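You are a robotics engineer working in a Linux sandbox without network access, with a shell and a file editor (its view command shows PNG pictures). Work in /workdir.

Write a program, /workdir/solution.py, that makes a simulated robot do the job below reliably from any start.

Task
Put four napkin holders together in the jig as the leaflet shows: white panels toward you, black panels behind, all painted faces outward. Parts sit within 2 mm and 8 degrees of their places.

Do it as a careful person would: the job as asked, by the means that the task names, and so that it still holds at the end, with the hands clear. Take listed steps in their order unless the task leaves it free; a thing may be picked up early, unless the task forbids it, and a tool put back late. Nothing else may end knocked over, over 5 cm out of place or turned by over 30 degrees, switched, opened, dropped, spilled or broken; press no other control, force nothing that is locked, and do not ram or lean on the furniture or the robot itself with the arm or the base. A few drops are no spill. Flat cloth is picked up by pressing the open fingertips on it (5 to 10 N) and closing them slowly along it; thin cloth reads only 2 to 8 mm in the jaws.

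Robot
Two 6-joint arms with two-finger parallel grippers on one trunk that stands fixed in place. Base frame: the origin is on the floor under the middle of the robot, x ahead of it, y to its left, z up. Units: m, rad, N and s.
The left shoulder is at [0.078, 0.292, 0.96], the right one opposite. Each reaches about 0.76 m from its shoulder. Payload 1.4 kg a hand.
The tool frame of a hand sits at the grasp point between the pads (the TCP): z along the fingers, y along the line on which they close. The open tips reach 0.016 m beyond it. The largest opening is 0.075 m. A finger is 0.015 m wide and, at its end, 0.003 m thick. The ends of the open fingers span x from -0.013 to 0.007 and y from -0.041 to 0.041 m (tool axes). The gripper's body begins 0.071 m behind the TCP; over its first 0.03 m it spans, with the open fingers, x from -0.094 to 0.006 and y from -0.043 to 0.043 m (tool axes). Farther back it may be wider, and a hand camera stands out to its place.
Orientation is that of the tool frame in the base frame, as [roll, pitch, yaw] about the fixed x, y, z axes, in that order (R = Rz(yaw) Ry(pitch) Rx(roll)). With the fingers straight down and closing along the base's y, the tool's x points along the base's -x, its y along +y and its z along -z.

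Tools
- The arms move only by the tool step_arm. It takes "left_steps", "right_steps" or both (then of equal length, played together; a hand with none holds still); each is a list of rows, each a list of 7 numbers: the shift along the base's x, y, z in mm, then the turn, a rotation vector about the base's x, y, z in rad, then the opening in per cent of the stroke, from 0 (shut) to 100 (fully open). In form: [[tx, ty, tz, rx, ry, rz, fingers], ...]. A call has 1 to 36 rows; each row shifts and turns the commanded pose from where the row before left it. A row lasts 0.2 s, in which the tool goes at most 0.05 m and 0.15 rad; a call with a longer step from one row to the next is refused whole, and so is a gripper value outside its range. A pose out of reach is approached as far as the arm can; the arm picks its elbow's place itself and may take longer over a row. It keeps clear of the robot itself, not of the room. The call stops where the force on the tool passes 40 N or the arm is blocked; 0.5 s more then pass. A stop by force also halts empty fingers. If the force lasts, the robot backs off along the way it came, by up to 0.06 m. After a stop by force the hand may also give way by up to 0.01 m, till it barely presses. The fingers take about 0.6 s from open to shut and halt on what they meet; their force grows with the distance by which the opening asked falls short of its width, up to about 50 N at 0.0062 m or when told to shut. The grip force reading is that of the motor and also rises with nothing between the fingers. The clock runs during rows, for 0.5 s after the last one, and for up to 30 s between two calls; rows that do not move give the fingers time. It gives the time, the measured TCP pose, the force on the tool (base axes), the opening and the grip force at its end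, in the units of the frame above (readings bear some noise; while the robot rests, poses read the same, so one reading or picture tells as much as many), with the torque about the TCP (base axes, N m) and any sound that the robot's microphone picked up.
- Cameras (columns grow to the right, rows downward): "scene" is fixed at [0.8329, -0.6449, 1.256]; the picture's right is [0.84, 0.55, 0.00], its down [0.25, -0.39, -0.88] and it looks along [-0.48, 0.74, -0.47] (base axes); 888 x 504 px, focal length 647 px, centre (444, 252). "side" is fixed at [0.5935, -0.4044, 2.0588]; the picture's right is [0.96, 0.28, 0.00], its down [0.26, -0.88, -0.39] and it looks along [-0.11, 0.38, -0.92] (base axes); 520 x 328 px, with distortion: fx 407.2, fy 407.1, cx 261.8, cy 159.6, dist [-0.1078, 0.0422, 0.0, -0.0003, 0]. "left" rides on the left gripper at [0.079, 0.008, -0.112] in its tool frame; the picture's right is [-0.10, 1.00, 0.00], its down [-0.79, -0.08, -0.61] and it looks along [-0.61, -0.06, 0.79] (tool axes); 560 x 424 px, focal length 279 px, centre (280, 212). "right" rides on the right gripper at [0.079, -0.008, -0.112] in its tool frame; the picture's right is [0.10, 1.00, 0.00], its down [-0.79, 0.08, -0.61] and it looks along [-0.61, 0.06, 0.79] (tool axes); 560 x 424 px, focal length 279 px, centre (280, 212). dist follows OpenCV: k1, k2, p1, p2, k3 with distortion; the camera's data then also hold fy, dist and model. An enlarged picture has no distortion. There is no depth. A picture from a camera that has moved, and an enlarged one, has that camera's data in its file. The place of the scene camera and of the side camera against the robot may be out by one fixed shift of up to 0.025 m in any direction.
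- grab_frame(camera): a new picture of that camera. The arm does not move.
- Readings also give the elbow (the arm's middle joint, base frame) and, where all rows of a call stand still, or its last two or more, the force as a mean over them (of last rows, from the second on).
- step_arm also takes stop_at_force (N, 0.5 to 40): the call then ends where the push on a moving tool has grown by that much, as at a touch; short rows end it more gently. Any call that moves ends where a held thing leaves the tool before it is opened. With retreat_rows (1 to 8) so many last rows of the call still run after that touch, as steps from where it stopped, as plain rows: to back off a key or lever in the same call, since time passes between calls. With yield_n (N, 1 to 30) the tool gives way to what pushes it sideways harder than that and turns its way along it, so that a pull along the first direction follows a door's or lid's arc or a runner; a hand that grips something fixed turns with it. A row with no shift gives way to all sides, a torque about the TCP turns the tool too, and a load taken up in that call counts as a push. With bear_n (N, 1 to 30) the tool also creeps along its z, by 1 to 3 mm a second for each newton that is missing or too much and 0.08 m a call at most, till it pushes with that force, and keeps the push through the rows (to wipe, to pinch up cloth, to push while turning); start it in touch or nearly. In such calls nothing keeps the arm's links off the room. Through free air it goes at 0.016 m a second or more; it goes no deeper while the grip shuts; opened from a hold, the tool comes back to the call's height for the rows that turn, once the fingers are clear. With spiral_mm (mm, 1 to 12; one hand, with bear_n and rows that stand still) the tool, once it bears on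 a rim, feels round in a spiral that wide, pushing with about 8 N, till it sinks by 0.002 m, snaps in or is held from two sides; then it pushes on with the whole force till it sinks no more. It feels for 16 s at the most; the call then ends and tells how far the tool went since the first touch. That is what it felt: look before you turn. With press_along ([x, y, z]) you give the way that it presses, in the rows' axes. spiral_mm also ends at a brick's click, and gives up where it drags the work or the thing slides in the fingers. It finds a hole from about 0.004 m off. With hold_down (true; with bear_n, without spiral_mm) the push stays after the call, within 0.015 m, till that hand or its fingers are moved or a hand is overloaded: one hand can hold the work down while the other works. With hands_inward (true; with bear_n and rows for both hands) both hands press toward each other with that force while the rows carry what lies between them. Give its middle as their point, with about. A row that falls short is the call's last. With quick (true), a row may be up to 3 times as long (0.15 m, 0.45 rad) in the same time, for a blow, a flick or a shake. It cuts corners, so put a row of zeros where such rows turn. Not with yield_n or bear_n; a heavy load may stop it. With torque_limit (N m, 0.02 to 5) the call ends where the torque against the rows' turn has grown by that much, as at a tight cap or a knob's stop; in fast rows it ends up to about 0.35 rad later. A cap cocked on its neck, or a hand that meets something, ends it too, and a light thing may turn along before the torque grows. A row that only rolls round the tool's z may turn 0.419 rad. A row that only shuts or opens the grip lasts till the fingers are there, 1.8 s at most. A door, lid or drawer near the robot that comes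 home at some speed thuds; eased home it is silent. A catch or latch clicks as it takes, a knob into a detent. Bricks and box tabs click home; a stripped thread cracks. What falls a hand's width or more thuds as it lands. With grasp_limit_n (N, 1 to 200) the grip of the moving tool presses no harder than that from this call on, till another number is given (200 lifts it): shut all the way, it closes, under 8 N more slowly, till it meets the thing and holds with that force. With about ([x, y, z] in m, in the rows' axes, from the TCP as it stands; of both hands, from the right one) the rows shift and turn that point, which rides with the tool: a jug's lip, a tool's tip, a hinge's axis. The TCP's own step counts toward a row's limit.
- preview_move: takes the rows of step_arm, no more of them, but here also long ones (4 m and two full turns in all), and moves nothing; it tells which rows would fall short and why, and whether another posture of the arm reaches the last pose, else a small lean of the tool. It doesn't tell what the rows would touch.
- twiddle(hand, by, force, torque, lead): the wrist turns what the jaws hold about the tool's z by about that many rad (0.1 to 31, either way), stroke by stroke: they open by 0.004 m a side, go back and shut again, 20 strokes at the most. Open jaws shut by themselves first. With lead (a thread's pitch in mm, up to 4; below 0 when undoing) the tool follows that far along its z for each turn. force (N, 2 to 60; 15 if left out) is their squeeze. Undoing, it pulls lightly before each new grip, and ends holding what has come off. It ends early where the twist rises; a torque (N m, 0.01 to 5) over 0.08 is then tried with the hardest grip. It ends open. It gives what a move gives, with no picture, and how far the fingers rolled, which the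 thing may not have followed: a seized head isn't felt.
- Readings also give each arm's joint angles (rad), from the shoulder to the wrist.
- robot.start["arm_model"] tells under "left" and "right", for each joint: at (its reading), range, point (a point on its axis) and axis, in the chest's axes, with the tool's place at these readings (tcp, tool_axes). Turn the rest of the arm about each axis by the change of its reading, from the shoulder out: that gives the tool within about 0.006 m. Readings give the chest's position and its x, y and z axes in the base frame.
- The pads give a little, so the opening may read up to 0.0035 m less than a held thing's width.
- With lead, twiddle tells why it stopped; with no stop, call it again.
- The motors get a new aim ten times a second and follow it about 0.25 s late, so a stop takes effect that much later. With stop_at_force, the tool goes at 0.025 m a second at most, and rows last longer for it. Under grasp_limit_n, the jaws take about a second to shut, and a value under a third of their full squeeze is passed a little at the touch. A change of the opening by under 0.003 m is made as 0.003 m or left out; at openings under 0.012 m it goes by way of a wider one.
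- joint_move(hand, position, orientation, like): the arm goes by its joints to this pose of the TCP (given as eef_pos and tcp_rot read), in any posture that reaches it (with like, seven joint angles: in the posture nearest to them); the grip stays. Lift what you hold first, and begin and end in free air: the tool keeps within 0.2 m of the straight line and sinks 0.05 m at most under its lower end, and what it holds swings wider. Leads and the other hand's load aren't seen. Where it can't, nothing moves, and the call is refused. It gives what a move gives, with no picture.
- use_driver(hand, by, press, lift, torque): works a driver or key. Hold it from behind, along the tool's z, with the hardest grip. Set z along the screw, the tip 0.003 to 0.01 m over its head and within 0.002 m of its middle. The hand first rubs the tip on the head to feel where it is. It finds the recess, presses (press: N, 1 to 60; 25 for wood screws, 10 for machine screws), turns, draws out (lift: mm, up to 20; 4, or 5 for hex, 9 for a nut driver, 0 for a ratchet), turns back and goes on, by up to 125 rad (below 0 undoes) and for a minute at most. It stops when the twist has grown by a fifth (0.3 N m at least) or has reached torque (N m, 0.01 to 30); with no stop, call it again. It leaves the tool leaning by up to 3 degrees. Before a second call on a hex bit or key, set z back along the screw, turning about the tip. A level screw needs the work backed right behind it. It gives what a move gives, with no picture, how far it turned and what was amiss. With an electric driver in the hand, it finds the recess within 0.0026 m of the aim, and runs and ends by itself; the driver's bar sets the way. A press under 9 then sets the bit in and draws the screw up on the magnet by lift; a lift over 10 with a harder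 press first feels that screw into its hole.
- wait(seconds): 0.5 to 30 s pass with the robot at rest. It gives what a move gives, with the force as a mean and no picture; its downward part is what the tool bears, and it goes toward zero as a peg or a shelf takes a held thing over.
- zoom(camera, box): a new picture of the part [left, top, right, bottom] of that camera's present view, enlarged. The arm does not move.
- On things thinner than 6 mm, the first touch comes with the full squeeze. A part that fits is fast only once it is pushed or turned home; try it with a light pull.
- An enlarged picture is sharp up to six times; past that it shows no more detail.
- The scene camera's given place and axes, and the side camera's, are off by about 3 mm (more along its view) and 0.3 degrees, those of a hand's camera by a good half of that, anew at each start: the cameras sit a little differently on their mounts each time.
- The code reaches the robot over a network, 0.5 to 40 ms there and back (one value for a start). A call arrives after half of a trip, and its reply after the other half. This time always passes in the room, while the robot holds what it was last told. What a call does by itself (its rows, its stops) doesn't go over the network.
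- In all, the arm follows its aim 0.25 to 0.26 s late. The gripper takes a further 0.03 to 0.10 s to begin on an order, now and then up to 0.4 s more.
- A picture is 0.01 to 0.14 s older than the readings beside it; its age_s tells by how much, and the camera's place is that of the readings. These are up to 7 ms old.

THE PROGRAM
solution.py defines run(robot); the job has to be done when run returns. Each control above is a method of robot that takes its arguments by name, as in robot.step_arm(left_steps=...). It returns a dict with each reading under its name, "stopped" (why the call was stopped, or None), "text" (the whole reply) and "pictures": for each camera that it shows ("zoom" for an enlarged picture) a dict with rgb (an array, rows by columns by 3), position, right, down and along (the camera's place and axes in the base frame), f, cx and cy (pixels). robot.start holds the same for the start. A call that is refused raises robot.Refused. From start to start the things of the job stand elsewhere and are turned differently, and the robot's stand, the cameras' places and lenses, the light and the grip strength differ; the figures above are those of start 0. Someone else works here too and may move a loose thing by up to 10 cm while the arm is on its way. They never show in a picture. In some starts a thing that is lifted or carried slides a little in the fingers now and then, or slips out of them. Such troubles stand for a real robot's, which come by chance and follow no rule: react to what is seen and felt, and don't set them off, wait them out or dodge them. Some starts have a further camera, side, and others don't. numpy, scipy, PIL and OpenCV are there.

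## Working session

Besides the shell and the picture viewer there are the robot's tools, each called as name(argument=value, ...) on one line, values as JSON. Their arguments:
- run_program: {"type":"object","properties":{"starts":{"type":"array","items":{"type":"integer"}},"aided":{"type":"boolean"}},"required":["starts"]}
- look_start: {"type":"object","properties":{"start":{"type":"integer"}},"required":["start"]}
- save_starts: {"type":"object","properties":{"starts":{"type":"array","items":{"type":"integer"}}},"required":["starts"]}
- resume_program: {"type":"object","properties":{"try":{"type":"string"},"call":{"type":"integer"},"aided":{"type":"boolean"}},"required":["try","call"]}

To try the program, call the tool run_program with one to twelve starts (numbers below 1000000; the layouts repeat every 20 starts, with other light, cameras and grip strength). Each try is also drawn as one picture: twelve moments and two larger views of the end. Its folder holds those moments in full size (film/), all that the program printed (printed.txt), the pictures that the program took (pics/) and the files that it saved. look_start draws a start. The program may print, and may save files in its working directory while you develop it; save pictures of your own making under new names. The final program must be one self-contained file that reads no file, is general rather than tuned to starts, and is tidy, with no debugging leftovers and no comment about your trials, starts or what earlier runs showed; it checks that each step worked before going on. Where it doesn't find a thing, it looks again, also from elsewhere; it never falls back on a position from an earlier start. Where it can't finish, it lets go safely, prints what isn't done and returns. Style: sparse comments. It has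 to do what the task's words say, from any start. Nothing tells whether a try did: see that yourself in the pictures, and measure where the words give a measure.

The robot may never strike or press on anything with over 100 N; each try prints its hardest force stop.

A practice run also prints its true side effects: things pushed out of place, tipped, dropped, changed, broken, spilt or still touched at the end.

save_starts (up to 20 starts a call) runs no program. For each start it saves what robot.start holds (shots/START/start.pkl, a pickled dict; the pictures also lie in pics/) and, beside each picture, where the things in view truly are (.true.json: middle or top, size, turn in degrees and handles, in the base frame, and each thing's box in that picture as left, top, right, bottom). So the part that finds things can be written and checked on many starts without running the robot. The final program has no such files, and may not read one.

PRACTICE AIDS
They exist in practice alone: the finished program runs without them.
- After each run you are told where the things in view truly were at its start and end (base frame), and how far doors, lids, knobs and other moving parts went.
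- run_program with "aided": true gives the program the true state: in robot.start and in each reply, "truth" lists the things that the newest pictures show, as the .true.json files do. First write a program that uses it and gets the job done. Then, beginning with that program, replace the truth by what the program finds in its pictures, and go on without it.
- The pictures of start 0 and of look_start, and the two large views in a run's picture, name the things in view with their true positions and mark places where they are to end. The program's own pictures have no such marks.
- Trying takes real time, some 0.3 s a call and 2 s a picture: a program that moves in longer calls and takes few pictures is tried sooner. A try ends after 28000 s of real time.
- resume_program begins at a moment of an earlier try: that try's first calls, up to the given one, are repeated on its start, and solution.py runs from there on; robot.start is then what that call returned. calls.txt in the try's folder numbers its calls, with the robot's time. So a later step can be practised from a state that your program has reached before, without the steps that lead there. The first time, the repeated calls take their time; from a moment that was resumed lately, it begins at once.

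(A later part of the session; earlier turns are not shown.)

```bash
cd /workdir; cat parts/a_head.py parts/b_shapes.py
```

```text
"""Assemble four napkin holders in their jig.

Everything is planned in the station frame: origin on the table under the jig's middle,
x along the panels, y away from the robot, z up.
"""
import functools
import itertools
import math

import cv2
import numpy as np
from scipy.ndimage import gaussian_filter1d, maximum_filter1d
from scipy.sparse.csgraph import dijkstra
from scipy.spatial import ConvexHull
from scipy.spatial.transform import Rotation

MM = 0.001
DEG = math.pi / 180
inv = np.linalg.inv
norm = np.linalg.norm
random = np.random.default_rng(0)


class Setback(Exception):
    """A step did not work out."""


# ---------------------------------------------------------------- poses

def pose(position=(0, 0, 0), turn=(0, 0, 0)):
    T = np.eye(4)
    T[:3, :3] = Rotation.from_rotvec(turn).as_matrix()
    T[:3, 3] = position
    return T


def shift(x=0.0, y=0.0, z=0.0):
    T = np.zeros(np.broadcast(x, y, z).shape + (4, 4)) + np.eye(4)
    T[..., 0, 3], T[..., 1, 3], T[..., 2, 3] = x, y, z
    return T


def rot(axis, angle):
    i, j = {"x": (1, 2), "y": (2, 0), "z": (0, 1)}[axis]
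    T = np.zeros(np.shape(angle) + (4, 4)) + np.eye(4)
    T[..., i, i] = T[..., j, j] = np.cos(angle)
    T[..., j, i], T[..., i, j] = np.sin(angle), -np.sin(angle)
    return T


def carry(T, points):
    if T.ndim == 2:
        return np.asarray(points) @ T[:3, :3].T + T[:3, 3]
    return np.asarray(points) @ T[:, :3, :3].transpose(0, 2, 1) + T[:, None, :3, 3]


def nudged(T, step):
    """T shifted by step[:3] and turned about its own origin by step[3:], in the outer axes."""
    out = pose(T[:3, 3] + step[:3], step[3:])
    out[:3, :3] = out[:3, :3] @ T[:3, :3]
    return out


def gap(A, B):
    """The step that nudges A into B."""
    return np.r_[B[:3, 3] - A[:3, 3], Rotation.from_matrix(B[:3, :3] @ A[:3, :3].T).as_rotvec()]


def amiss(A, B):
    """One length for how far two poses differ."""
    step = gap(A, B)
    return norm(step[:3]) + 0.04 * norm(step[3:])


def spread(shift_mm, turn_deg, frame=np.eye(4)):
    """Covariance of a nudge, from standard deviations along the frame's axes."""
    sigma = np.r_[np.ones(3) * shift_mm * MM, np.ones(3) * turn_deg * DEG]
    axes = np.kron(np.eye(2), frame[:3, :3])
    return axes @ np.diag(sigma ** 2) @ axes.T


def grid(*ticks):
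    """All combinations of the ticks, one array for each."""
    return np.array(np.meshgrid(*ticks, indexing="ij"), float).reshape(len(ticks), -1)

# ---------------------------------------------------------------- shapes

GREEN, GREY, CHAR = (92, 142, 102), (112, 112, 117), (24, 20, 16)
WOOD, HOLLOW, RAW, RIM = (226, 186, 108), (192, 152, 86), (165, 125, 62), (52, 37, 27)
WHITE, SLOT, PAPER, METAL = (235, 230, 215), (45, 40, 32), (225, 222, 210), (50, 48, 45)
PAINT = {"white": (175, 168, 148), "black": (34, 31, 28)}


class Solid:
    """A convex solid: corners, face planes with their colours, and edges (corner, corner, face, face)."""

    def __init__(self, corners, normals, colours, edges=()):
        self.corners, self.normals, self.offsets = corners, normals, (normals @ corners.T).max(1)
        self.colours, self.edges = np.float32(colours), np.array(edges, int)
        self.low, self.high = corners.min(0), corners.max(0)
        self.marking = (self.high - self.low).min() < 0.1 * MM


class Body:
    def __init__(self, solids, T=None, rides=False):
        self.solids, self.T, self.rides = solids, np.eye(4) if T is None else T, rides
        self.corners = np.vstack([solid.corners for solid in solids])


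def prism(ring, low, high, top, side, bottom=None, frame=np.eye(4), top_ring=None):
    """A solid over an anticlockwise outline, in millimetres."""
    n = len(ring)
    lower, upper = np.c_[ring, np.full(n, low)], np.c_[top_ring or ring, np.full(n, high)]
    run = np.roll(lower, -1, axis=0) - lower
    outward = np.cross(run, upper - lower)
    outward = outward / norm(outward, axis=1)[:, None]
    normals = np.vstack([outward, [0, 0, -1], [0, 0, 1]]) @ frame[:3, :3].T
    edges = []
    for i in np.flatnonzero(norm(run, axis=1) > 2.8):
        j = (i + 1) % n
        edges.append((n + i, n + j, i, n + 1))
        if high - low > 0.5 and not top_ring:
            edges.append((i, j, i, n))
        if high - low > 0.5 and outward[i] @ outward[i - 1] < 0.5:
            edges.append((i, n + i, i, (i - 1) % n))
    return Solid(carry(frame, np.vstack([lower, upper]) * MM), normals, [side] * n + [bottom or side, top], edges)


def oblong(x0, x1, y0, y1, radii=(0, 0, 0, 0)):
    ring = []
    for k, (x, y) in enumerate([(x1, y1), (x0, y1), (x0, y0), (x1, y0)]):
        r, diagonal = radii[k], (k + 0.5) * math.pi / 2
        cx, cy = x - r * np.sign(math.cos(diagonal)), y - r * np.sign(math.sin(diagonal))
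        turns = (k + np.linspace(0, 1, 6 if r else 1)) * math.pi / 2
        ring += [(cx + r * math.cos(a), cy + r * math.sin(a)) for a in turns]
    return ring


def mirrors(ring):
    """An outline and its mirror images in both axes."""
    return [[(sx * x, sy * y) for x, y in ring][::sx * sy] for sx in (1, -1) for sy in (1, -1)]


def hull(*boxes):
    """The convex hull of boxes, each given by its x, y and z values in millimetres."""
    corners = np.vstack([grid(*box).T for box in boxes]) * MM
    shell = ConvexHull(corners)
    normals = np.unique(shell.equations[:, :3].round(6), axis=0)
    return Solid(corners[shell.vertices], normals, [METAL] * len(normals))


def moved(solid, T):
    return Solid(carry(T, solid.corners), solid.normals @ T[:3, :3].T, solid.colours, solid.edges)


def skin(solid, spacing):
    """Points along the edges and face diagonals of a solid."""
    faces = ConvexHull(solid.corners).simplices
    pairs = {tuple(sorted(pair)) for face in faces for pair in itertools.combinations(face, 2)}
    lines = [np.linspace(*solid.corners[[a, b]], 2 + int(norm(solid.corners[a] - solid.corners[b]) / spacing))[1:-1]
             for a, b in sorted(pairs)]
    return np.vstack([solid.corners] + lines)


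def station_solids():
    solids = [prism(oblong(-135, 135, -95, 95, [7] * 4), 0, 12.2, HOLLOW, CHAR)]
    rims = [oblong(-13.5, 13.5, -95, 95), oblong(-47, 47, -20.5, 20.5), *mirrors(oblong(-47, 47, 71.5, 95))[:2],
            *mirrors(oblong(81, 135, 71.5, 95, (7, 0, 0, 0))), *mirrors(oblong(81, 135, -20.5, 20.5))[::2],
            *mirrors(oblong(114.5, 135, -71.5, 71.5))[::2]]
    solids += [prism(ring, 12.2, 16, WOOD, CHAR) for ring in rims]
    solids += [prism(ring, 0, 18.9, GREY, CHAR) for ring in mirrors(oblong(167.5, 292.5, -90, 90, [5] * 4))[::2]]
    solids += [prism(ring, 18.9, 18.92, SLOT, SLOT) for y in (24, 72)
               for ring in mirrors(oblong(179, 281, y - 1.6, y + 1.6))]
    solids += [prism(ring, 0, 3, GREY, CHAR) for ring in mirrors(oblong(330, 420, -85, 85, [3] * 4))[::2]]
    solids += [prism(ring, 3, 14.9, GREY, CHAR) for x in (332, 412) for ring in mirrors(oblong(x, x + 6, -83, 83))[::2]]
    return solids


def base_solids():
    """Origin in the middle of the painted top."""
    slots = [prism(ring, z, z + 0.02, SLOT, SLOT, frame=frame) for z, frame in ((0, np.eye(4)), (5.1, rot("x", math.pi)))
             for ring in mirrors(oblong(18.85, 37.15, 18.5, 21.5))]
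    return [prism(oblong(-50, 50, -25.1, 25.1), -5.1, 0, WHITE, CHAR, RAW)] + slots


def panel_solids(colour):
    """Origin in the middle of the lower edge, painted face towards -y."""
    upright = rot("x", 90 * DEG)
    tabs = [prism(oblong(x - 9, x + 9, -5.1, 0), -1.45, 1.45, RAW, RAW, RAW, upright) for x in (-28, 28)]
    return [prism(oblong(-50, 50, 0, 68.9, (8, 8, 0, 0)), -1.45, 1.45, PAINT[colour], RIM, RAW, upright)] + tabs


def leaflet_solids(half_width=210):
    """Origin in the middle of the front foot."""
    sideways = rot("z", 90 * DEG) @ rot("x", 90 * DEG)
    wedge = prism([(0, 0), (193, 0), (134, 265)], -half_width, half_width, GREEN, PAPER, GREEN, sideways)
    wedge.edges = wedge.edges[np.any(wedge.edges[:, 2:] == 2, axis=1)]
    return [wedge]


def fingertip_solids(opening):
    half = opening / MM / 2 + 0.2
    roots, ends = oblong(-23, 6, half + 0.2, half + 6.3), oblong(-5.3, 5.6, half, half + 3.1)
    return [prism(root, -4, 16, METAL, METAL, top_ring=end) for root, end in zip(mirrors(roots)[:2], mirrors(ends))]


@functools.cache
def finger_solids(opening):
    solids = []
    for side in (1, -1):
        tip, neck, waist, heel, plate = ((xs, side * (opening / MM / 2 + np.array([0, thick])), zs) for xs, thick, zs in [
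            ((-6.5, 5.6), 3.2, 16), ((-27, 6.5), 8, -6), ((-47, 7), 24, -24), ((-60, 7), 34, -36),
            ((-93, 7), 34, (-42, -60))])
        solids += [hull(tip, neck), hull(neck, waist), hull(waist, heel, plate)]
    return solids


SHAPES = {"base": base_solids(), "white": panel_solids("white"), "black": panel_solids("black")}
SKINS = {kind: np.vstack([skin(solid, 25 * MM) for solid in solids if not solid.marking]) for kind, solids in SHAPES.items()}
# The middles of the painted and the raw face, z outward.
FACES = {"base": [np.eye(4), shift(z=-0.0055) @ rot("x", math.pi)],
         "white": [shift(0, side * 0.00145, 0.0345) @ rot("x", -side * 90 * DEG) for side in (-1, 1)]}
FACES["black"] = FACES["white"]
PALM = [hull(((-95, 7), (-44, 44), (-60, -101))), hull(((-80, -8), (-36, 36), (-101, -166))),
        hull(((76, 106), (-22, 22), (-112, -144))), hull(((-8, 80), (-16, 16), (-118, -140)))]
LINKS = [hull(((-35, 35), (-48, 48), (-40, 298))),
         hull(((-35, 35), (-40, 40), (-35, 35)), (-85, (-30, 30), (-10, 40)), ((-32, 32), (-36, 36), (220, 284))),
         hull(((-32, 32), (-40, 40), (-106, -42)), ((-90, 34), (-34, 34), (-32, 32)))]
TRUNK = [hull(((-100, 125), (-390, 390), (-105, -41))), hull(((-35, 35), (-35, 35), (-41, 900))),
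         hull(((-90, 90), (-90, 90), (-900, -105)))]


def clearance(points, margins, bodies, enough=20 * MM):
    """For each row of points, the least room to the table and the bodies beyond the points' margins."""
    flat, need = points.reshape(-1, 3), np.broadcast_to(margins, points.shape[:2]).ravel()
    room = np.minimum(flat[:, 2] - need, enough)
    x, y, z = np.ascontiguousarray(flat.T)
    reach = need.max() + enough
    for body in bodies:
        corners = carry(body.T, body.corners)
        low, high = corners.min(0) - reach, corners.max(0) + reach
        near = np.flatnonzero((z < high[2]) & (x > low[0]) & (x < high[0]) & (y > low[1]) & (y < high[1]) & (z > low[2]))
        local = carry(inv(body.T), flat[near])
        for solid in body.solids:
            if len(near) and not solid.marking:
                beyond = np.maximum(np.maximum(solid.low - local, local - solid.high), 0)
                outside = np.sqrt(np.einsum("nk,nk->n", beyond, beyond))
                close = np.flatnonzero(outside < reach)
                distance = (local[close] @ solid.normals.T - solid.offsets).max(1)
                distance = np.where(outside[close] > 0, np.maximum(distance, outside[close]), distance)
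                room[near[close]] = np.minimum(room[near[close]], distance - need[near[close]])
    return room.reshape(points.shape[:2]).min(1)
```

```bash
cd /workdir; cat parts/c_vision.py
```

```text
# ---------------------------------------------------------------- fitting shapes to pictures

HUES = np.float32(2.2 * np.eye(3) - 0.5)


class View:
    """A picture, its lens and the camera's pose."""

    def __init__(self, picture):
        self.rgb = np.ascontiguousarray(picture["rgb"][..., :3], np.float32)
        self.size = np.array(self.rgb.shape[1::-1])
        self.f = picture["f"]
        self.centre = np.array([picture["cx"], picture["cy"]]) - 0.5
        axes = np.array([picture[k] for k in ("right", "down", "along")]).T
        self.stated = pose(picture["position"], Rotation.from_matrix(axes).as_rotvec())
        self.T = self.stated
        self.covers = []

    def project(self, points):
        local = (np.asarray(points) - self.T[:3, 3]) @ self.T[:3, :3]
        depth = local[..., 2]
        return self.centre + self.f * local[..., :2] / np.maximum(depth, 1e-3)[..., None], depth

    def rays(self, pixels):
        flat = (pixels - self.centre) / self.f
        return flat @ self.T[:3, :2].T + self.T[:3, 2]

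    def box(self, points, least=100):
        """The part of the picture, in its own proportions, that holds these points."""
        pixels = np.clip(self.project(points)[0], 0, self.size)
        extent = self.size * np.clip((np.ptp(pixels, axis=0) / self.size).max() * 1.15, least / self.size[0], 1)
        corner = np.clip((pixels.min(0) + pixels.max(0) - extent) / 2, 0, self.size - extent)
        return np.r_[corner, corner + extent]

    def holds(self, pixels, margin=0):
        return np.all((pixels >= margin) & (pixels <= self.size - 1 - margin), axis=-1)

    def sample(self, pixels, blur=0.0):
        image = cv2.GaussianBlur(self.rgb, (0, 0), blur) if blur else self.rgb
        return cv2.remap(image, pixels.astype(np.float32), None, cv2.INTER_LINEAR, borderMode=cv2.BORDER_REPLICATE)

    def cast(self, pixels, bodies):
        """Depth, colour and index of the body that each pixel meets first."""
        flat = pixels.reshape(-1, 2)
        rays = self.rays(flat)
        depth = np.where(rays[:, 2] < 0, self.T[2, 3] / np.maximum(-rays[:, 2], 1e-9), 1e9)
        colour = np.tile(np.float32(GREEN), (len(flat), 1))
        owner = np.full(len(flat), -1)
        for index, body in enumerate(bodies):
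            eye = carry(inv(body.T), self.T[:3, 3])
            for solid in body.solids:
                corners, ahead = self.project(carry(body.T, solid.corners))
                if ahead.max() <= 0:
                    continue
                near = np.arange(len(flat))
                if ahead.min() > 1e-3:
                    low, high = corners.min(0), corners.max(0)
                    if np.any(high < -50) or np.any(low > self.size + 50):
                        continue
                    x, y = flat.T
                    near = np.flatnonzero((x >= low[0]) & (x <= high[0]) & (y >= low[1]) & (y <= high[1]))
                slope = rays[near] @ (body.T[:3, :3] @ solid.normals.T)
                reach = (solid.offsets - solid.normals @ eye) / np.where(slope == 0, 1e-12, slope)
                entry = np.where(slope < 0, reach, -np.inf)
                first = entry.max(1)
                hit = (first > 0) & (first < depth[near]) & (first <= np.where(slope >= 0, reach, np.inf).min(1))
                depth[near[hit]] = first[hit]
                colour[near[hit]] = solid.colours[entry[hit].argmax(1)]
                owner[near[hit]] = index
        shape = pixels.shape[:-1]
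        return depth.reshape(shape), colour.reshape(*shape, 3), owner.reshape(shape)

    def shows(self, points, bodies, slack=1 * MM):
        pixels, depth = self.project(points)
        free = self.cast(pixels, bodies + self.covers)[0] > depth - slack
        return free & self.holds(pixels) & (depth > 0.02)


def outline(view, body, spacing):
    """Points on the edges of a body that face the camera, and the edges' directions."""
    points, tangents = [np.zeros((0, 3))], [np.zeros((0, 3))]
    eye = carry(inv(body.T), view.T[:3, 3])
    for solid in body.solids:
        if not len(solid.edges):
            continue
        facing = solid.normals @ eye > solid.offsets
        edges = solid.edges[facing[solid.edges[:, 2]] | facing[solid.edges[:, 3]]]
        corners = carry(body.T, solid.corners)
        pixels, depth = view.project(corners)
        for a, b in edges[:, :2]:
            length = min(norm(pixels[a] - pixels[b]), 3000)
            if max(depth[a], depth[b]) > 0.02 and length > 7:
                count = max(1, round(length / spacing))
                share = (np.arange(count) + 0.5) / count
                points.append(corners[a] + share[:, None] * (corners[b] - corners[a]))
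                tangents.append(np.tile(corners[b] - corners[a], (count, 1)))
    return np.vstack(points), np.vstack(tangents)


class Edges:
    """Visible edge points of some bodies, with how well the picture matches at each sideways slip."""

    def __init__(self, view, targets, scene, reach, spacing=9):
        self.view = view
        step = max(0.5, reach / 20)
        found = [outline(view, body, spacing) for body in targets]
        points, tangents = (np.vstack(part) for part in zip(*found))
        seen = view.shows(points, scene, 0.4 * MM) & view.holds(view.project(points)[0], 5)
        points, tangents = points[seen], tangents[seen]
        pixels = view.project(points)[0]
        along = view.project(points + 1e-4 * tangents / norm(tangents, axis=1)[:, None])[0] - pixels
        along /= norm(along, axis=1)[:, None] + 1e-12
        across = along[:, ::-1] * [1, -1]

        window = np.hanning(18)[1:-1]
        line = pixels[:, None] + across[:, None] * (np.arange(-8, 9) * step)[:, None]
        _, colour, owner = view.cast(line, scene + view.covers)
        expected = np.diff(gaussian_filter1d(colour @ HUES, 1.6, axis=1, mode="nearest"), axis=1)
        power = np.einsum("nkc,k->n", expected ** 2, window)
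        keep = (power > 150) & np.all(owner < len(scene), axis=1)
        self.points, self.pixels, self.across = points[keep], pixels[keep], across[keep]

        count = int(np.ceil(reach / step))
        self.step, self.slips = step, np.arange(-count, count + 1) * step
        self.match = self.strength = np.zeros((0, len(self.slips)))
        if not keep.any():
            return
        line = self.pixels[:, None] + self.across[:, None] * (np.arange(-8 - count, 9 + count) * step)[:, None]
        sideways = along[keep][:, None] * 2
        profile = view.sample(np.vstack([line - sideways, line, line + sideways]), 1.2 * step)
        profile = np.diff(profile.reshape(3, *line.shape[:2], 3).mean(0) @ HUES, axis=1)
        frames = np.lib.stride_tricks.sliding_window_view(profile, 16, axis=1)
        unit = expected[keep] * window[:, None] / np.sqrt(power[keep])[:, None, None]
        self.strength = np.einsum("nsck,nkc->ns", frames, unit)
        energy = np.einsum("nsck,k->ns", frames ** 2, window)
        self.match = self.strength / np.sqrt(energy + 12 + 0.02 * power[keep, None])

    def jacobian(self, pivot):
        """Sideways slip of each point, in pixels, for a nudge about the pivot."""
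        view = self.view
        depth = view.project(self.points)[1]
        axial = np.einsum("nk,nk->n", self.across, self.pixels - view.centre)
        pull = (view.f * self.across @ view.T[:3, :2].T - axial[:, None] * view.T[:3, 2]) / depth[:, None]
        return np.hstack([pull, np.cross(self.points - pivot, pull)])

    def peaks(self):
        """The best slip of each point and its weight."""
        middle = self.strength[:, 1:-1]
        summit = (middle >= self.strength[:, :-2]) & (middle > self.strength[:, 2:])
        merit = np.where(summit, self.match[:, 1:-1] - 0.2 * (self.slips[1:-1] / self.slips[-1]) ** 2, -1)
        best = merit.argmax(1) + 1
        rows = np.arange(len(best))
        low, top, high = (self.strength[rows, best + k] for k in (-1, 0, 1))
        fine = np.clip(0.5 * (high - low) / np.maximum(2 * top - low - high, 1e-9), -0.5, 0.5)
        weight = np.clip((self.match[rows, best] - 0.4) / 0.4, 0, 1) * summit[rows, best - 1]
        return self.slips[best] + fine * self.step, weight


def vote(sets, pivot, prior):
    """The nudge within the prior that most edge points agree on."""
    root = np.linalg.cholesky(prior + 1e-14 * np.eye(6))
    J = np.vstack([e.jacobian(pivot) / e.step for e in sets]) @ root
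    table = np.vstack([np.clip(e.match, 0, None) ** 2 for e in sets])
    table = np.pad(table, ((0, 0), (1, 1)))
    pick = np.linspace(0, len(J) - 1, min(len(J), 300)).astype(int)
    J, table = np.float32(J[pick]), table[pick]
    _, gains, axes = np.linalg.svd(J / math.sqrt(len(J)), full_matrices=False)
    middles = np.arange(len(J)) * table.shape[1] + table.shape[1] // 2

    def best(tries, width, count):
        wide = np.float32(gaussian_filter1d(maximum_filter1d(table, width, axis=1), width / 3, axis=1))
        slips = np.clip(np.rint(np.float32(tries) @ J.T), -(table.shape[1] // 2), table.shape[1] // 2)
        score = wide.ravel()[slips.astype(np.int32) + middles].mean(1) - 0.002 * (tries ** 2).sum(1)
        return tries[np.argsort(-score)[:count]]

    count = int(np.clip(40 * np.prod(np.maximum(gains, 1)), 1000, 20000))
    tries = best(random.normal(size=(count, 6)) * np.minimum(1.3, gains) @ axes, 5, 60)
    for width in (5, 5, 3, 3, 3, 3, 1, 1, 1):
        jitter = random.normal(size=(15 * len(tries), 6)) * np.minimum(0.7, 0.25 * (width + 0.5) / gains) @ axes
        tries = best(np.vstack([tries, np.repeat(tries, 15, axis=0) + jitter]), width, 20 + 8 * width)
    return root @ tries[0]


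class Fit:
    """Outcome of a fit: how many of the visible edge points agree, and what they pin down."""

    def __init__(self, count=0, total=0, information=None):
        self.count, self.total, self.share, self.information = count, total, count / max(total, 1), information


def fit(views, targets, scene, mover, put, prior, spacing):
    """Align the targets' edges with the pictures by giving the mover, a body or a view, new poses through put."""
    start, sense = mover.T, -1 if mover in views else 1
    sets = [Edges(view, targets, scene, 2, 2 * spacing) for view in views]
    J = np.vstack([e.jacobian(start[:3, 3]) for e in sets])
    if len(J) < 6:
        return Fit()
    doubt = np.percentile(np.sqrt(np.einsum("ni,ij,nj->n", J, prior, J)), 80)
    for scale in (1, 0.3):
        if doubt * scale > (1.5 if scale == 1 else 2.5):
            sets = [Edges(view, targets, scene, np.clip(3 * doubt * scale, 8, 70), 1.3 * spacing) for view in views]
            if sum(len(e.points) for e in sets) < 6:
                return Fit()
            put(nudged(mover.T, sense * vote(sets, mover.T[:3, 3], prior * scale ** 2)))
    stiffness = inv(prior)
    for reach in (8, 5, 3) if doubt > 6 else (5, 3):
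        sets = [Edges(view, targets, scene, reach, spacing) for view in views]
        J = sense * np.vstack([e.jacobian(mover.T[:3, 3]) for e in sets])
        if len(J) < 6:
            return Fit()
        slip, merit = (np.concatenate(part) for part in zip(*(e.peaks() for e in sets)))
        step = np.zeros(6)
        for width in np.geomspace(reach / 2, 0.5, 8):
            weight = merit / (1 + ((slip - J @ step) / width) ** 2) ** 2
            weight /= 0.5 ** 2 + weight.sum() * 0.06 ** 2
            information = J.T @ (J * weight[:, None])
            step = np.linalg.solve(information + stiffness, J.T @ (weight * slip) - stiffness @ gap(start, mover.T))
        put(nudged(mover.T, step))
    good = (abs(slip - J @ step) < 1.0) & (merit > 0.3)
    return Fit(good.sum(), len(good), information)


def fit_body(views, body, scene, prior):
    scene = scene if body in scene else scene + [body]
    return fit(views, [body], scene, body, lambda T: setattr(body, "T", T), prior, 6)


def fit_camera(view, targets, scene, prior):
    """Correct the camera's pose. What rides with the camera goes along."""
    def put(T):
        for cover in view.covers:
            if cover.rides:
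                cover.T = T @ inv(view.T) @ cover.T
        view.T = T

    return fit([view], targets, scene, view, put, prior, 9)
```

```bash
cd /workdir; cat parts/d_arm.py
```

```text
# ---------------------------------------------------------------- the arms

SHOULDER, UPPER, FORE, LINK, FLANGE = 0.02, 0.264, 0.25224, 0.074, shift(0.044, 0, 0.1662)
LOWEST = np.array([-2.0, -1.45, 0.22, -1.22, -1.45, -1.99])
HIGHEST = np.array([2.0, 1.98, 2.72, 1.72, 1.45, 1.99])
LEVERS = np.array([0.5, 0.5, 0.4, 0.25, 0.2, 0.12])
STROKE = 0.075
TRANSIT = 12 * MM
PALM_SKIN = np.vstack([skin(solid, 30 * MM) for solid in PALM])
LINK_SKINS = [skin(solid, 60 * MM) for solid in LINKS]
FINGER_SKIN = np.vstack([skin(solid, step * MM) for solid, step in zip(finger_solids(0), (9, 16, 30))])


def forward(q):
    """Frames of upper arm, forearm, wrist and tool, from the arm's root."""
    swing, lift, elbow, pitch, yaw, roll = np.moveaxis(q, -1, 0)
    upper = rot("z", swing) @ shift(SHOULDER) @ rot("y", lift)
    fore = upper @ shift(z=UPPER) @ rot("y", elbow)
    wrist = fore @ shift(z=FORE) @ rot("y", pitch) @ shift(z=LINK)
    return upper, fore, wrist, wrist @ rot("x", yaw) @ rot("z", roll) @ FLANGE


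def inverse(T):
    """Joint angles for tool poses; out of reach the elbow comes out negative."""
    x, y, z = np.moveaxis((T @ inv(FLANGE))[..., :3, 3], -1, 0)
    swing = np.arctan2(y, x)
    M = rot("z", -swing) @ T
    tip = np.arctan2(M[..., 0, 2], M[..., 2, 2]) % (2 * math.pi)
    out, up = np.hypot(x, y) - SHOULDER - LINK * np.sin(tip), z - LINK * np.cos(tip)
    cosine = (out ** 2 + up ** 2 - UPPER ** 2 - FORE ** 2) / (2 * UPPER * FORE)
    elbow = np.arccos(np.clip(cosine, -1, 1)) + np.minimum(1 - cosine, 0)
    lift = np.arctan2(out, up) - np.arctan2(FORE * np.sin(elbow), UPPER + FORE * np.cos(elbow))
    yaw, roll = -np.arcsin(np.clip(M[..., 1, 2], -1, 1)), np.arctan2(M[..., 1, 0], M[..., 1, 1])
    return np.stack([swing, lift, elbow, tip - lift - elbow, yaw, roll], -1)


def leeway(q):
    """How far joint angles are from their nearest limit."""
    return np.minimum(q - LOWEST, HIGHEST - q).min(-1)


def hand_skin(opening):
    """Points on a hand, and the room that each needs: least at the fingertips."""
    finger = FINGER_SKIN + [0, opening / 2, 0]
    points = np.vstack([finger, finger * [1, -1, 1], PALM_SKIN])
    return points, np.clip(0.09 * (15 * MM - points[:, 2]), 0, 8 * MM)


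def damped(step):
    """A correction with its small parts cut down, since each move scatters by about as much."""
    return step * (1 - 0.45 * np.exp(-(step / np.repeat([2.5 * MM, 0.6 * DEG], 3)) ** 2))


class Rig:
    """Kalman filter for where the station stands and how each arm differs from its readings.

    Each arm has joint offsets, sag under its own weight, play that changes as it moves, and a tool offset.
    """
    PLAY = np.array([0.2, 0.15, 0.2, 0.25, 0.3, 0.3]) * DEG
    BACKLASH = np.array([0.15, 0.03, 0.03, 0.05, 0.3, 0.15]) * DEG

    def __init__(self, station, rough):
        arm = np.r_[[2.2 * DEG] * 6, [0.8 * DEG] * 3, self.PLAY, [1 * MM] * 3, [0.2 * DEG] * 3]
        self.station, self.state = station, np.zeros(48)
        place, turn = (25 * MM, 3 * DEG) if rough else (13 * MM, 0.5 * DEG)
        self.cov = np.diag(np.r_[place, place, 2 * MM, 0.05 * DEG, 0.05 * DEG, turn, arm, arm] ** 2)

    def floor(self, state=None):
        """The robot's base frame, seen from the station."""
        return inv(nudged(self.station, (self.state if state is None else state)[:6]))

    @staticmethod
    def slant(q, own):
        lift, fore, tip = (np.sin(q[..., 1:k].sum(-1)) for k in (2, 3, 4))
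        loads = np.stack([0.6 * lift + 0.4 * fore, fore, tip], -1)
        return own[:6] + own[9:15] + (loads * own[6:9]) @ np.eye(6)[1:4]

    def frames(self, arm, q, state=None):
        own = (self.state if state is None else state)[arm.block]
        root = self.floor(state) @ arm.root
        *links, tool = (root @ T for T in forward(q + self.slant(q, own)))
        return *links, tool @ pose(own[15:18], own[18:])

    def joints(self, arm, tool):
        own = self.state[arm.block]
        q = inverse(inv(self.floor() @ arm.root) @ tool @ inv(pose(own[15:18], own[18:])))
        reading = q - self.slant(q - self.slant(q, own), own)
        reading[..., 2] = np.where(q[..., 2] > 0.1, reading[..., 2], np.minimum(q[..., 2], reading[..., 2]))
        return reading

    def moved(self, arm, change):
        play = np.arange(9, 15) + arm.block.start
        keep = np.ones(len(self.state))
        keep[play] = np.exp(-abs(change) / 0.4 - norm(change) / 2)
        self.state *= keep
        self.cov *= np.outer(keep, keep)
        self.cov[play, play] += (1 - keep[play] ** 2) * self.PLAY ** 2 + np.minimum(abs(change), self.BACKLASH) ** 2

    def sensitivity(self, arm):
        """How the hand camera's pose depends on the state."""
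        def camera(state):
            return self.frames(arm, arm.q, state)[-1] @ arm.mount

        H, plain = np.zeros((6, len(self.state))), camera(0 * self.state)
        for k in np.r_[:6, arm.block]:
            H[:, k] = gap(plain, camera(1e-5 * np.eye(len(self.state))[k])) / 1e-5
        return H

    def loosened(self, arm, angle):
        play, cov = np.arange(9, 15) + arm.block.start, self.cov.copy()
        cov[play, play] += angle ** 2
        return cov

    def absorb(self, arm, cov, H, camera, information):
        gain = cov @ H.T @ inv(np.eye(6) + information @ H @ cov @ H.T) @ information
        before = self.state
        for _ in range(4):
            self.state = before + gain @ (gap(arm.tool @ arm.mount, camera) + H @ (self.state - before))
        cov = cov - gain @ H @ cov
        self.cov = (cov + cov.T) / 2


class Arm:
    def __init__(self, cell, side):
        self.cell, self.robot, self.side = cell, cell.robot, side
        sign = 1 if side == "left" else -1
        self.block = slice(6, 27) if side == "left" else slice(27, 48)
        self.root = cell.chest @ shift(0.06, 0.3 * sign)
        self.rest = np.array([0.35 * sign, -0.2, 1.5, 1.6, 0, 0])
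        self.read(self.robot.start)
        self.lens = View(self.robot.start["pictures"][side])
        self.mount = inv(self.reading) @ self.lens.stated
        self.asked, self.calibrated = STROKE, False
        self.load = self.grasp = self.width = None

    def read(self, reply):
        turn = Rotation.from_euler("xyz", reply[self.side + "_tcp_rot"]).as_rotvec()
        self.reading = pose(reply[self.side + "_eef_pos"], turn)
        self.q = inverse(inv(self.root) @ self.reading)
        self.opening = reply[self.side + "_opening"]

    @property
    def tool(self):
        return self.cell.rig.frames(self, self.q)[-1]

    @property
    def cargo(self):
        return None if self.load is None else carry(inv(self.grasp), self.load.skin)

    def joints(self, tool):
        return self.cell.rig.joints(self, tool)

    def bodies(self, q=None):
        *links, tool = self.cell.rig.frames(self, self.q if q is None else q)
        return [Body(finger_solids(round(self.opening, 3)) + PALM, tool)] + [Body([s], T) for s, T in zip(LINKS, links)]

    def room(self, q, bodies, opening=None, cargo=None):
        """Clearance of the arm at each of these joint angles. Cargo is points that ride with the tool."""
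        *links, tool = self.cell.rig.frames(self, q)
        points, margins = hand_skin(self.opening if opening is None else opening)
        if cargo is not None:
            points, margins = np.vstack([points, cargo]), np.r_[margins, np.zeros(len(cargo))]
        limbs = np.hstack([carry(T, points) for T, points in zip(links[1:], LINK_SKINS[1:])])
        room = clearance(np.hstack([carry(tool, points), limbs]), np.r_[margins, [8 * MM] * limbs.shape[1]], bodies)
        for solid, T in zip(LINKS[:2], links):
            local = carry(inv(T) @ tool, points[points[:, 2] > -0.146][::2])
            room = np.minimum(room, 2 * TRANSIT + 4 * (local @ solid.normals.T - solid.offsets).max(2).min(1))
        return room

    # -- moving

    def step(self, rows, **options):
        rows = [[*map(float, row[:3] / MM), *map(float, row[3:]), 100 * (self.asked / STROKE)] for row in np.array(rows)]
        for k in range(0, len(rows), 36):
            reply = self.robot.step_arm(**{self.side + "_steps": rows[k:k + 36]}, **options)
            self.cell.note(reply)
            if reply["stopped"]:
                return reply["stopped"]
        return None

    def grip(self, opening):
        before, self.asked = self.asked, min(opening, STROKE)
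        if self.asked != before:
            self.step(np.zeros((3, 6)))

    def follow(self, tools, pace, **options):
        """Shift and turn the commanded pose as from each of these tool poses to the next."""
        readings, rows = self.root @ forward(self.joints(np.array(tools)))[-1], []
        for change in map(gap, readings, readings[1:]):
            count = 1 + int(max(norm(change[:3]) / pace, norm(change[3:]) / min(12 * pace, 0.08)))
            rows += [change / count] * count
        return self.step(rows, **options)

    def move(self, goal, pace=15 * MM, **options):
        return self.follow([self.tool, goal], pace, **options)

    def steer(self, goal, look, near, tries=4, **options):
        """Move and look in turns till the tool is near its goal."""
        for _ in range(tries):
            stopped = self.move(nudged(self.tool, damped(gap(self.tool, goal()))), **options)
            look()
            if stopped or amiss(self.tool, goal()) < near:
                break

    def sweep(self, q):
        """Go straight in joint space, easing in and out."""
        change = q - self.q
        count = 2 + int(max(abs(change) @ LEVERS / 0.04, abs(change).sum() / 0.1))
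        shares = np.linspace(0, 1, count + 1)
        shares -= 0.4 * np.sin(2 * math.pi * shares) / (2 * math.pi)
        readings = self.root @ forward(self.q + shares[:, None] * change)[-1]
        return self.step(list(map(gap, readings, readings[1:])))

    def route(self, goal):
        """Joint angles to pass on a free way to the goal, or None."""
        cargo, bodies = self.cargo, self.cell.obstacles(self)
        ends = self.room(np.array([self.q, goal]), bodies, cargo=cargo)

        def free(a, b):
            line = np.linspace(a, b, 2 + int(abs(b - a) @ LEVERS / 0.015))
            need = np.full(len(line), TRANSIT)
            for q, room in zip((self.q, goal), ends):
                need = np.minimum(need, room - 1 * MM + 0.1 * abs(line - q) @ LEVERS)
            return np.all(self.room(line, bodies, cargo=cargo) >= need)

        if free(self.q, goal):
            return [goal]
        for scatter in (0.12, 0.3, 0.6):
            mix = np.clip(random.uniform(-0.3, 1.3, (200, 1)), 0, 1)
            vias = self.q + mix * (goal - self.q) + scatter * (random.normal(size=(200, 6)) - [0, 1, 0, 0, 0, 0])
            vias = vias[leeway(vias) > 0]
            nodes = np.vstack([self.q, goal, vias[self.room(vias, bodies, cargo=cargo) > 1.5 * TRANSIT][:50]])
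            lengths = norm((nodes[:, None] - nodes) * LEVERS, axis=2) + 0.05
            lengths[0, 1] = lengths[1, 0] = np.inf
            sound = set()
            for _ in range(120):
                before = dijkstra(lengths, indices=1, return_predecessors=True)[1]
                if before[0] < 0:
                    break
                way = [0]
                while way[-1] != 1:
                    way.append(before[way[-1]])
                for a, b in zip(way, way[1:]):
                    if (a, b) not in sound and not free(nodes[a], nodes[b]):
                        lengths[a, b] = lengths[b, a] = np.inf
                        break
                    sound.add((a, b))
                else:
                    return nodes[way[1:]]
        return None

    def travel(self, goal, way=None):
        way = self.route(goal) if way is None else way
        if way is None:
            raise Setback(f"no free way for the {self.side} arm")
        for q in way:
            stopped = self.sweep(q)
            if stopped:
                raise Setback(f"the {self.side} arm was stopped on its way: {stopped}")
        if abs(goal - self.q) @ LEVERS > 8 * MM:
            self.sweep(goal)

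    def park(self):
        if abs(self.rest - self.q) @ LEVERS > 0.04:
            self.travel(self.rest)

    # -- looking

    def place_view(self, view):
        tool = self.tool
        view.T = tool @ self.mount
        view.covers = [Body(finger_solids(round(self.opening, 3)) + PALM[:1], tool, rides=True)] + self.other.bodies()
        return view

    def shoot(self, box=None):
        return self.place_view(self.cell.shoot(self.side, box))

    def frame(self, points, least=100):
        self.lens.T = self.tool @ self.mount
        return self.lens.box(points, least)

    def calibrate(self):
        """Find the fingertips in the hand's own picture, and from them how the camera is mounted."""
        view = self.shoot([170, 120, 390, 280])
        view.covers = []
        tips = Body(fingertip_solids(self.opening), self.tool)
        result = fit_body([view], tips, self.cell.scene(), spread(2.2, 0.05))
        if result.share > 0.7 and result.count > 40:
            self.mount, self.calibrated = inv(tips.T) @ view.T, True
            self.cell.rig.cov = self.cell.rig.loosened(self, 0.5 * DEG)

    def locate(self, box=None):
        """Take a picture and correct the arm's place by the station's edges in it."""
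        cell, rig, view = self.cell, self.cell.rig, self.shoot(box)
        H = rig.sensitivity(self)
        for doubt in (0.03 * DEG, 0.7 * DEG, 1.5 * DEG):
            cov = rig.loosened(self, doubt)
            self.place_view(view).covers += [Body(arm.load.solids, arm.load.T, arm is self) for arm in cell.arms if arm.load]
            result = fit_camera(view, [cell.station], cell.scene(), H @ cov @ H.T + spread(0.3, 0.06))
            unsure = np.trace((H @ cov @ H.T)[:3, :3]) > (12 * MM) ** 2
            view.placed = result.share > 0.55 and result.count > (170 if unsure else 40)
            if view.placed:
                rig.absorb(self, cov, H, view.T, result.information)
                cell.sync()
            if view.placed or result.total < 80:
                break
        return self.place_view(view)

    def viewpoints(self, target, span=(0.18, 0.3), facing=(0, 0, 1), bodies=()):
        """Joint angles from which the camera has a clear sight of the target points, best first."""
        count, middle = 6000, np.mean(target, axis=0)
        away = facing + random.normal(size=(count, 3)) * random.uniform(0.1, 0.8, (count, 1))
        away /= norm(away, axis=1)[:, None]
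        distance = span[0] + (span[1] - span[0]) * random.exponential(0.6, count)
        eye = middle + away * distance[:, None]
        camera = shift(*eye.T) @ rot("z", np.arctan2(away[:, 1], away[:, 0])) @ rot("y", np.arccos(away[:, 2]) - math.pi)
        camera = camera @ rot("z", random.uniform(-math.pi, math.pi, count)) @ rot("x", -0.38)
        q = self.joints(camera @ inv(self.mount))
        cost = (2 * (1 - away @ facing) + 6 * np.maximum(distance - span[1], 0) + distance
                + 0.4 * abs(q - self.q) @ LEVERS + 0.1 * abs(q[:, 4]))
        order = [k for k in np.argsort(cost) if leeway(q[k]) > 0.05]
        obstacles = self.cell.obstacles(self) + list(bodies)
        for batch in np.array_split(order, len(order) // 100 + 1) if order else []:
            for k, room in zip(batch, self.room(q[batch], obstacles, cargo=self.cargo)):
                sight = np.linspace(eye[k], target, 40)[:-2].reshape(1, -1, 3)
                if room > 1.6 * TRANSIT and away[k] @ facing > 0.3 and clearance(sight, 0, obstacles, 1 * MM)[0] > 0:
                    yield q[k]

    def face(self, target, **wishes):
        """Go where the target points are in sight, and look."""
        for q in itertools.islice(self.viewpoints(target, **wishes), 5):
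            way = self.route(q)
            if way is not None:
                self.travel(q, way)
                return self.locate()
        raise Setback(f"the {self.side} hand has no view of it")
```

```bash
cd /workdir; cat parts/e_cell.py
```

```text
# ---------------------------------------------------------------- finding things

TABLE_HEIGHT = 0.74
FIELD = np.stack(np.meshgrid(np.arange(-0.57, 0.57, 0.003), np.arange(-0.23, 0.3, 0.003), 0.012), -1)[:, :, 0]


class Part(Body):
    def __init__(self, kind, T):
        super().__init__(SHAPES[kind], T)
        self.kind, self.skin = kind, SKINS[kind]
        self.racked, self.seat = False, None


def matches(layers, points, reach, count):
    """Level poses, best first, at which score maps are high on some areas of a pattern and low on others.

    A layer is a map and a function that gives these two areas from the pattern's |x| and |y|.
    """
    pitch = points[0, 1, 0] - points[0, 0, 0]
    x, y = np.meshgrid(*[np.arange(-int(reach / pitch), int(reach / pitch) + 1) * pitch] * 2)
    angles = np.arange(0, math.pi, 5 * DEG)
    merits = np.zeros((len(angles), *points.shape[:2]))
    for merit, c, s in zip(merits, np.cos(angles), np.sin(angles)):
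        for score, areas in layers:
            high, low = areas(abs(c * x + s * y), abs(c * y - s * x))
            kernel = 0.65 * high / high.sum() - 0.35 * low / low.sum()
            merit += cv2.filter2D(np.float32(score), -1, kernel, borderType=cv2.BORDER_CONSTANT)
    for _ in range(count):
        k, row, column = np.unravel_index(merits.argmax(), merits.shape)
        yield shift(*points[row, column]) @ rot("z", angles[k]), merits[k, row, column]
        merits[:, norm(points - points[row, column], axis=2) < 0.04] = -1


def framed(half_length, half_width, band):
    def areas(x, y):
        beyond = np.maximum(x - half_length, y - half_width)
        return beyond < 0, (beyond >= 0) & (beyond < band)
    return areas


def bare_table(x, y):
    covered = (y < 0.092) & ((x < 0.135) | (abs(x - 0.23) < 0.063) | (abs(x - 0.375) < 0.045))
    return (x < 0.47) & (y < 0.15) & ~covered, covered


def tone(rgb):
    """Colour features in which shade counts for less than hue."""
    r, g, b = np.moveaxis(np.log(np.asarray(rgb) + 10.0), -1, 0)
    return np.stack([r - g, b - g, 0.5 * g], -1)


def likeness(seen, expected, colour):
    """From -1 where a pixel looks as expected to 1 where it has this colour."""
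    seen, expected, colour = tone(seen), tone(expected), tone(colour)
    contrast = ((colour - expected) ** 2).sum(-1)
    score = (((seen - expected) ** 2).sum(-1) - ((seen - colour) ** 2).sum(-1)) / (contrast + 1e-6)
    return np.clip(1.5 * score, -1, 1) * (contrast > 0.04)


def balanced(view):
    """The picture, scaled so that the table has its usual green."""
    pixels = view.rgb[::4, ::4].reshape(-1, 3)
    green = pixels[(pixels[:, 1] > 1.2 * pixels[:, 0]) & (pixels[:, 1] > 1.12 * pixels[:, 2]) & (pixels[:, 1] > 40)]
    return GREEN / np.percentile(green, 60, axis=0) if len(green) > 100 else np.ones(3)


class Cell:
    """The robot, and all that is known of what stands before it."""

    def __init__(self, robot):
        self.robot, self.rig, self.parts = robot, None, []
        self.chest = shift(*robot.start["chest position"])
        self.unseen = np.ones(FIELD.shape[:2])
        self.station = Body(station_solids())
        self.leaflet = Body(leaflet_solids(330), shift(y=0.11))
        self.arms = left, right = Arm(self, "left"), Arm(self, "right")
        left.other, right.other = right, left
        for kind, x in (("white", -0.23), ("black", 0.23)):
            for y in (-0.072, -0.024, 0.024, 0.072):
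                self.parts.append(Part(kind, shift(x, y, 0.0115)))
                self.parts[-1].racked = True

    def note(self, reply):
        for arm in self.arms:
            before = arm.q
            arm.read(reply)
            if self.rig:
                self.rig.moved(arm, arm.q - before)
        self.sync()
        for arm in self.arms:
            if arm.load and arm.opening < 1 * MM:
                part, arm.load = arm.load, None
                self.lose(part)

    def lose(self, part):
        self.parts.remove(part)
        self.unseen = 0.1 + np.exp(-(norm(FIELD[..., :2] - part.T[:2, 3], axis=2) / 0.1) ** 2) * 5
        raise Setback(f"a {part.kind} part is no longer where it was")

    def sync(self):
        for arm in self.arms:
            if arm.load:
                arm.load.T = arm.tool @ inv(arm.grasp)

    def shoot(self, camera, box=None):
        if box is None:
            return View(self.robot.grab_frame(camera=camera)["pictures"][camera])
        return View(self.robot.zoom(camera=camera, box=[float(x) for x in box])["pictures"]["zoom"])

    def scene(self, *without):
        held = [arm.load for arm in self.arms]
        return [self.station, self.leaflet] + [part for part in self.parts if part not in held + list(without)]

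    def trunk(self):
        return Body(TRUNK, self.rig.floor() @ self.chest)

    def obstacles(self, arm, *without):
        load = [arm.other.load] if arm.other.load and arm.other.load not in without else []
        return self.scene(*without) + [self.trunk()] + arm.other.bodies() + load

    def spot_station(self, view, doubt):
        """The station's pose in the robot's base frame, if this picture shows it."""
        points = np.stack(np.meshgrid(np.arange(0.1, 1.0, 0.005), np.arange(-0.8, 0.8, 0.005), TABLE_HEIGHT + 0.014), -1)
        points, view.T = points[:, :, 0], view.stated
        pixels, depth = view.project(points)
        r, g, b = np.moveaxis(view.sample(pixels) * balanced(view), -1, 0)
        wood = (r > 1.05 * g) & (g > 0.7 * r) & (b < 0.65 * r) & (r > 90)
        shown = view.holds(pixels) & (depth > 0)
        layers = [(np.where(wood, 1, -1) * shown, framed(0.135, 0.095, 0.03)),
                  (np.where((g > 1.15 * r) & (g > 1.1 * b), 1.5, -1.5) * shown, bare_table)]
        for T, _ in matches(layers, points, 0.5, 4):
            T = T @ shift(z=-0.014) @ rot("z", 0 if T[:2, 1] @ T[:2, 3] > 0 else math.pi)
            view.T = inv(T) @ view.stated
            whole = Body(self.station.solids + [moved(solid, part.T) for part in self.parts for solid in part.solids])
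            for prior in (doubt, spread(3, 1)):
                result = fit_body([view], whole, [], prior)
            found = T @ whole.T
            if result.share > 0.45 and result.count > 120:
                return shift(*found[:2, 3], TABLE_HEIGHT) @ rot("z", math.atan2(found[1, 0], found[0, 0]))
        return None

    def find_station(self):
        station = self.spot_station(View(self.robot.start["pictures"]["scene"]), spread(12, (0.4, 0.4, 2)))
        rough = station is None
        for swing in (0, -0.5, 0.5):
            for arm in self.arms:
                if station is None:
                    arm.sweep(arm.rest * [0, 1, 1, 1, 1, 1] + [swing, 0.2, -0.2, -0.3, 0, 0])
                    station = self.spot_station(self.shoot(arm.side), spread(10, 3))
        if station is None:
            raise Setback("the jig is not to be seen")
        self.rig = Rig(station, rough)

    def scene_view(self):
        view = self.shoot("scene")
        view.T = self.rig.floor() @ view.stated
        view.covers = [body for arm in self.arms for body in arm.bodies()] + [self.trunk()]
        view.placed = fit_camera(view, [self.station], self.scene(), spread(14, 0.4)).share > 0.45
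        return view

    def find_leaflet(self, views):
        x, y, yaw = grid(np.arange(-0.16, 0.17, 0.01), np.arange(0.09, 0.33, 0.008), np.arange(-24, 25, 3) * DEG)
        tries = shift(x, y) @ rot("z", yaw)
        along, up = grid(np.linspace(-0.2, 0.2, 9), [0.03, 0.1, 0.2, 0.35, 0.6])
        face = np.c_[along, up * 0.134, up * 0.265]
        beside = np.vstack([face[abs(along) > 0.19] * [1.1, 1, 1], face[up < 0.05] * [1, 0, 0] - [0, 0.01, 0]])
        merit = 0
        for view in views:
            pixels = np.stack(np.meshgrid(*(np.arange(0, n, 4.0) for n in view.size)), -1)
            score = likeness(view.sample(pixels) * balanced(view), GREEN, PAPER) * (view.cast(pixels, view.covers)[2] < 0)
            for points, sign in ((face, 1), (beside, -1)):
                pixels, depth = view.project(carry(tries, points))
                column, row = np.moveaxis(np.clip(pixels, 0, view.size - 4).astype(int) // 4, -1, 0)
                merit += sign * (score[row, column] * view.holds(pixels) * (depth > 0)).mean(1)
        scene, most = [body for body in self.scene() if body is not self.leaflet], 30
        for T in (tries[np.argmax(merit)], self.leaflet.T):
            leaflet = Body(leaflet_solids(), T)
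            result = fit_body(views, leaflet, scene, spread((12, 6, 0.5), (0.2, 0.2, 2)))
            if result.share > 0.4 and result.count > most:
                self.leaflet, most = leaflet, result.count

    def loose(self, kind=None):
        return [part for part in self.scene()[2:] if not part.seat and kind in (None, part.kind)]

    def refit(self, part, views, priors):
        """Correct a part's pose from pictures: True if it is there, False if it is gone, None if it is hidden."""
        before = part.T
        for prior in priors:
            result = fit_body(views, part, self.scene(), prior)
            if result.share > (0.6 if part.kind == "base" else 0.45) and result.count > 20:
                return True
            part.T = before
        return False if result.total > 30 and result.share < 0.33 else None

    def missing(self):
        return [kind for kind in SHAPES if sum(part.kind == kind for part in self.parts) < 4]

    def try_lying(self, view, kind, face, T):
        """The part of this kind that lies with this face up about where the picture shows T, if there is one."""
        ray = np.r_[(T - view.T)[:3, 3] / (T - view.T)[2, 3], 0, 0, 0]
        best, most = None, 55
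        for turn in [0] if kind == "base" else [0, math.pi]:
            for height in np.arange(0.003, 0.04, 0.001):
                part = Part(kind, nudged(T, ray * (height - T[2, 3])) @ rot("z", turn) @ inv(face))
                if clearance(carry(part.T, part.skin)[None], 0, self.scene()[:1] + self.loose("base"))[0] > -0.5 * MM:
                    break
            fit_body([view], part, self.scene(), spread((4, 4, 1), (8, 8, 4), T) + np.outer(ray, ray) * (6 * MM) ** 2)
            result = fit_body([view], part, self.scene(), spread(2, 4))
            known = clearance((part.T @ face)[None, None, :3, 3], 0, self.parts)[0] < 2 * MM
            if result.share > (0.7 if kind == "base" else 0.6) and result.count > most and not known:
                best, most = part, result.count
        return best

    def discover(self, view):
        """Update the loose parts from this picture; returns where it shows the table well."""
        for part in self.loose():
            if not part.racked and self.refit(part, [view], [spread(2, 2), spread(5, 5)]) is False:
                self.parts.remove(part)
        pixels, depth = view.project(FIELD)
        _, expected, owner = view.cast(pixels, self.scene() + view.covers)
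        visible = view.holds(pixels) & (depth > 0) & (owner < len(self.scene())) & (owner != 1)
        seen = view.sample(pixels) * balanced(view)
        for kind in self.missing():
            areas = framed(0.05, 0.025 if kind == "base" else 0.035, 0.012)
            for face, colour in zip(FACES[kind], (PAINT.get(kind, WHITE), RAW)):
                for T, merit in matches([(likeness(seen, expected, colour) * visible, areas)], FIELD, 0.081, 5):
                    if merit < 0.33 or kind not in self.missing():
                        break
                    self.parts += filter(None, [self.try_lying(view, kind, face, T)])
        return cv2.erode(np.uint8(visible), np.ones((17, 17))) > 0

    def nearest_arms(self, point):
        return sorted(self.arms, key=lambda arm: norm((self.rig.floor() @ arm.root)[:2, 3] - point[:2]))

    def search(self):
        """Look over the table for the missing parts, first where they are most likely."""
        for _ in range(14):
            if not self.missing():
                return
            worth = cv2.GaussianBlur(self.unseen * (FIELD[..., 1] < 0.2), (0, 0), 20, borderType=cv2.BORDER_CONSTANT)
            spot = FIELD[np.unravel_index(worth.argmax(), worth.shape)]
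            self.unseen *= np.where(norm(FIELD - spot, axis=2) < 0.08, 0.5, 1)
            for arm in self.nearest_arms(spot):
                try:
                    arm.other.park()
                    view = arm.face([spot * [1, 1, 0] + [0, 0, 0.04]], span=(0.23, 0.3))
                except Setback:
                    continue
                self.unseen *= np.where(self.discover(view), 0.2, 1)
                break
        if self.missing():
            raise Setback(f"a {self.missing()[0]} part is not to be found")

    def survey(self):
        """Find the jig and the leaflet, and teach each hand's camera where it is."""
        self.find_station()
        views = [view for view in [self.scene_view()] if view.placed]
        if views:
            self.find_leaflet(views)
        for arm in self.nearest_arms(np.zeros(3))[::-1]:
            for attempt in range(4):
                arm.other.park()
                view = arm.face([[0, 0, 0.04]], span=(0.3, 0.36))
                if view.placed and not arm.calibrated:
                    self.discover(view)
                    arm.calibrate()
                    view = arm.locate()
                if view.placed and (arm.calibrated or attempt > 1):
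                    break
            else:
                raise Setback(f"the {arm.side} hand's camera does not make out the jig")
            views.append(view)
            self.find_leaflet(views)
            self.unseen *= np.where(self.discover(view), 0.2, 1)
```

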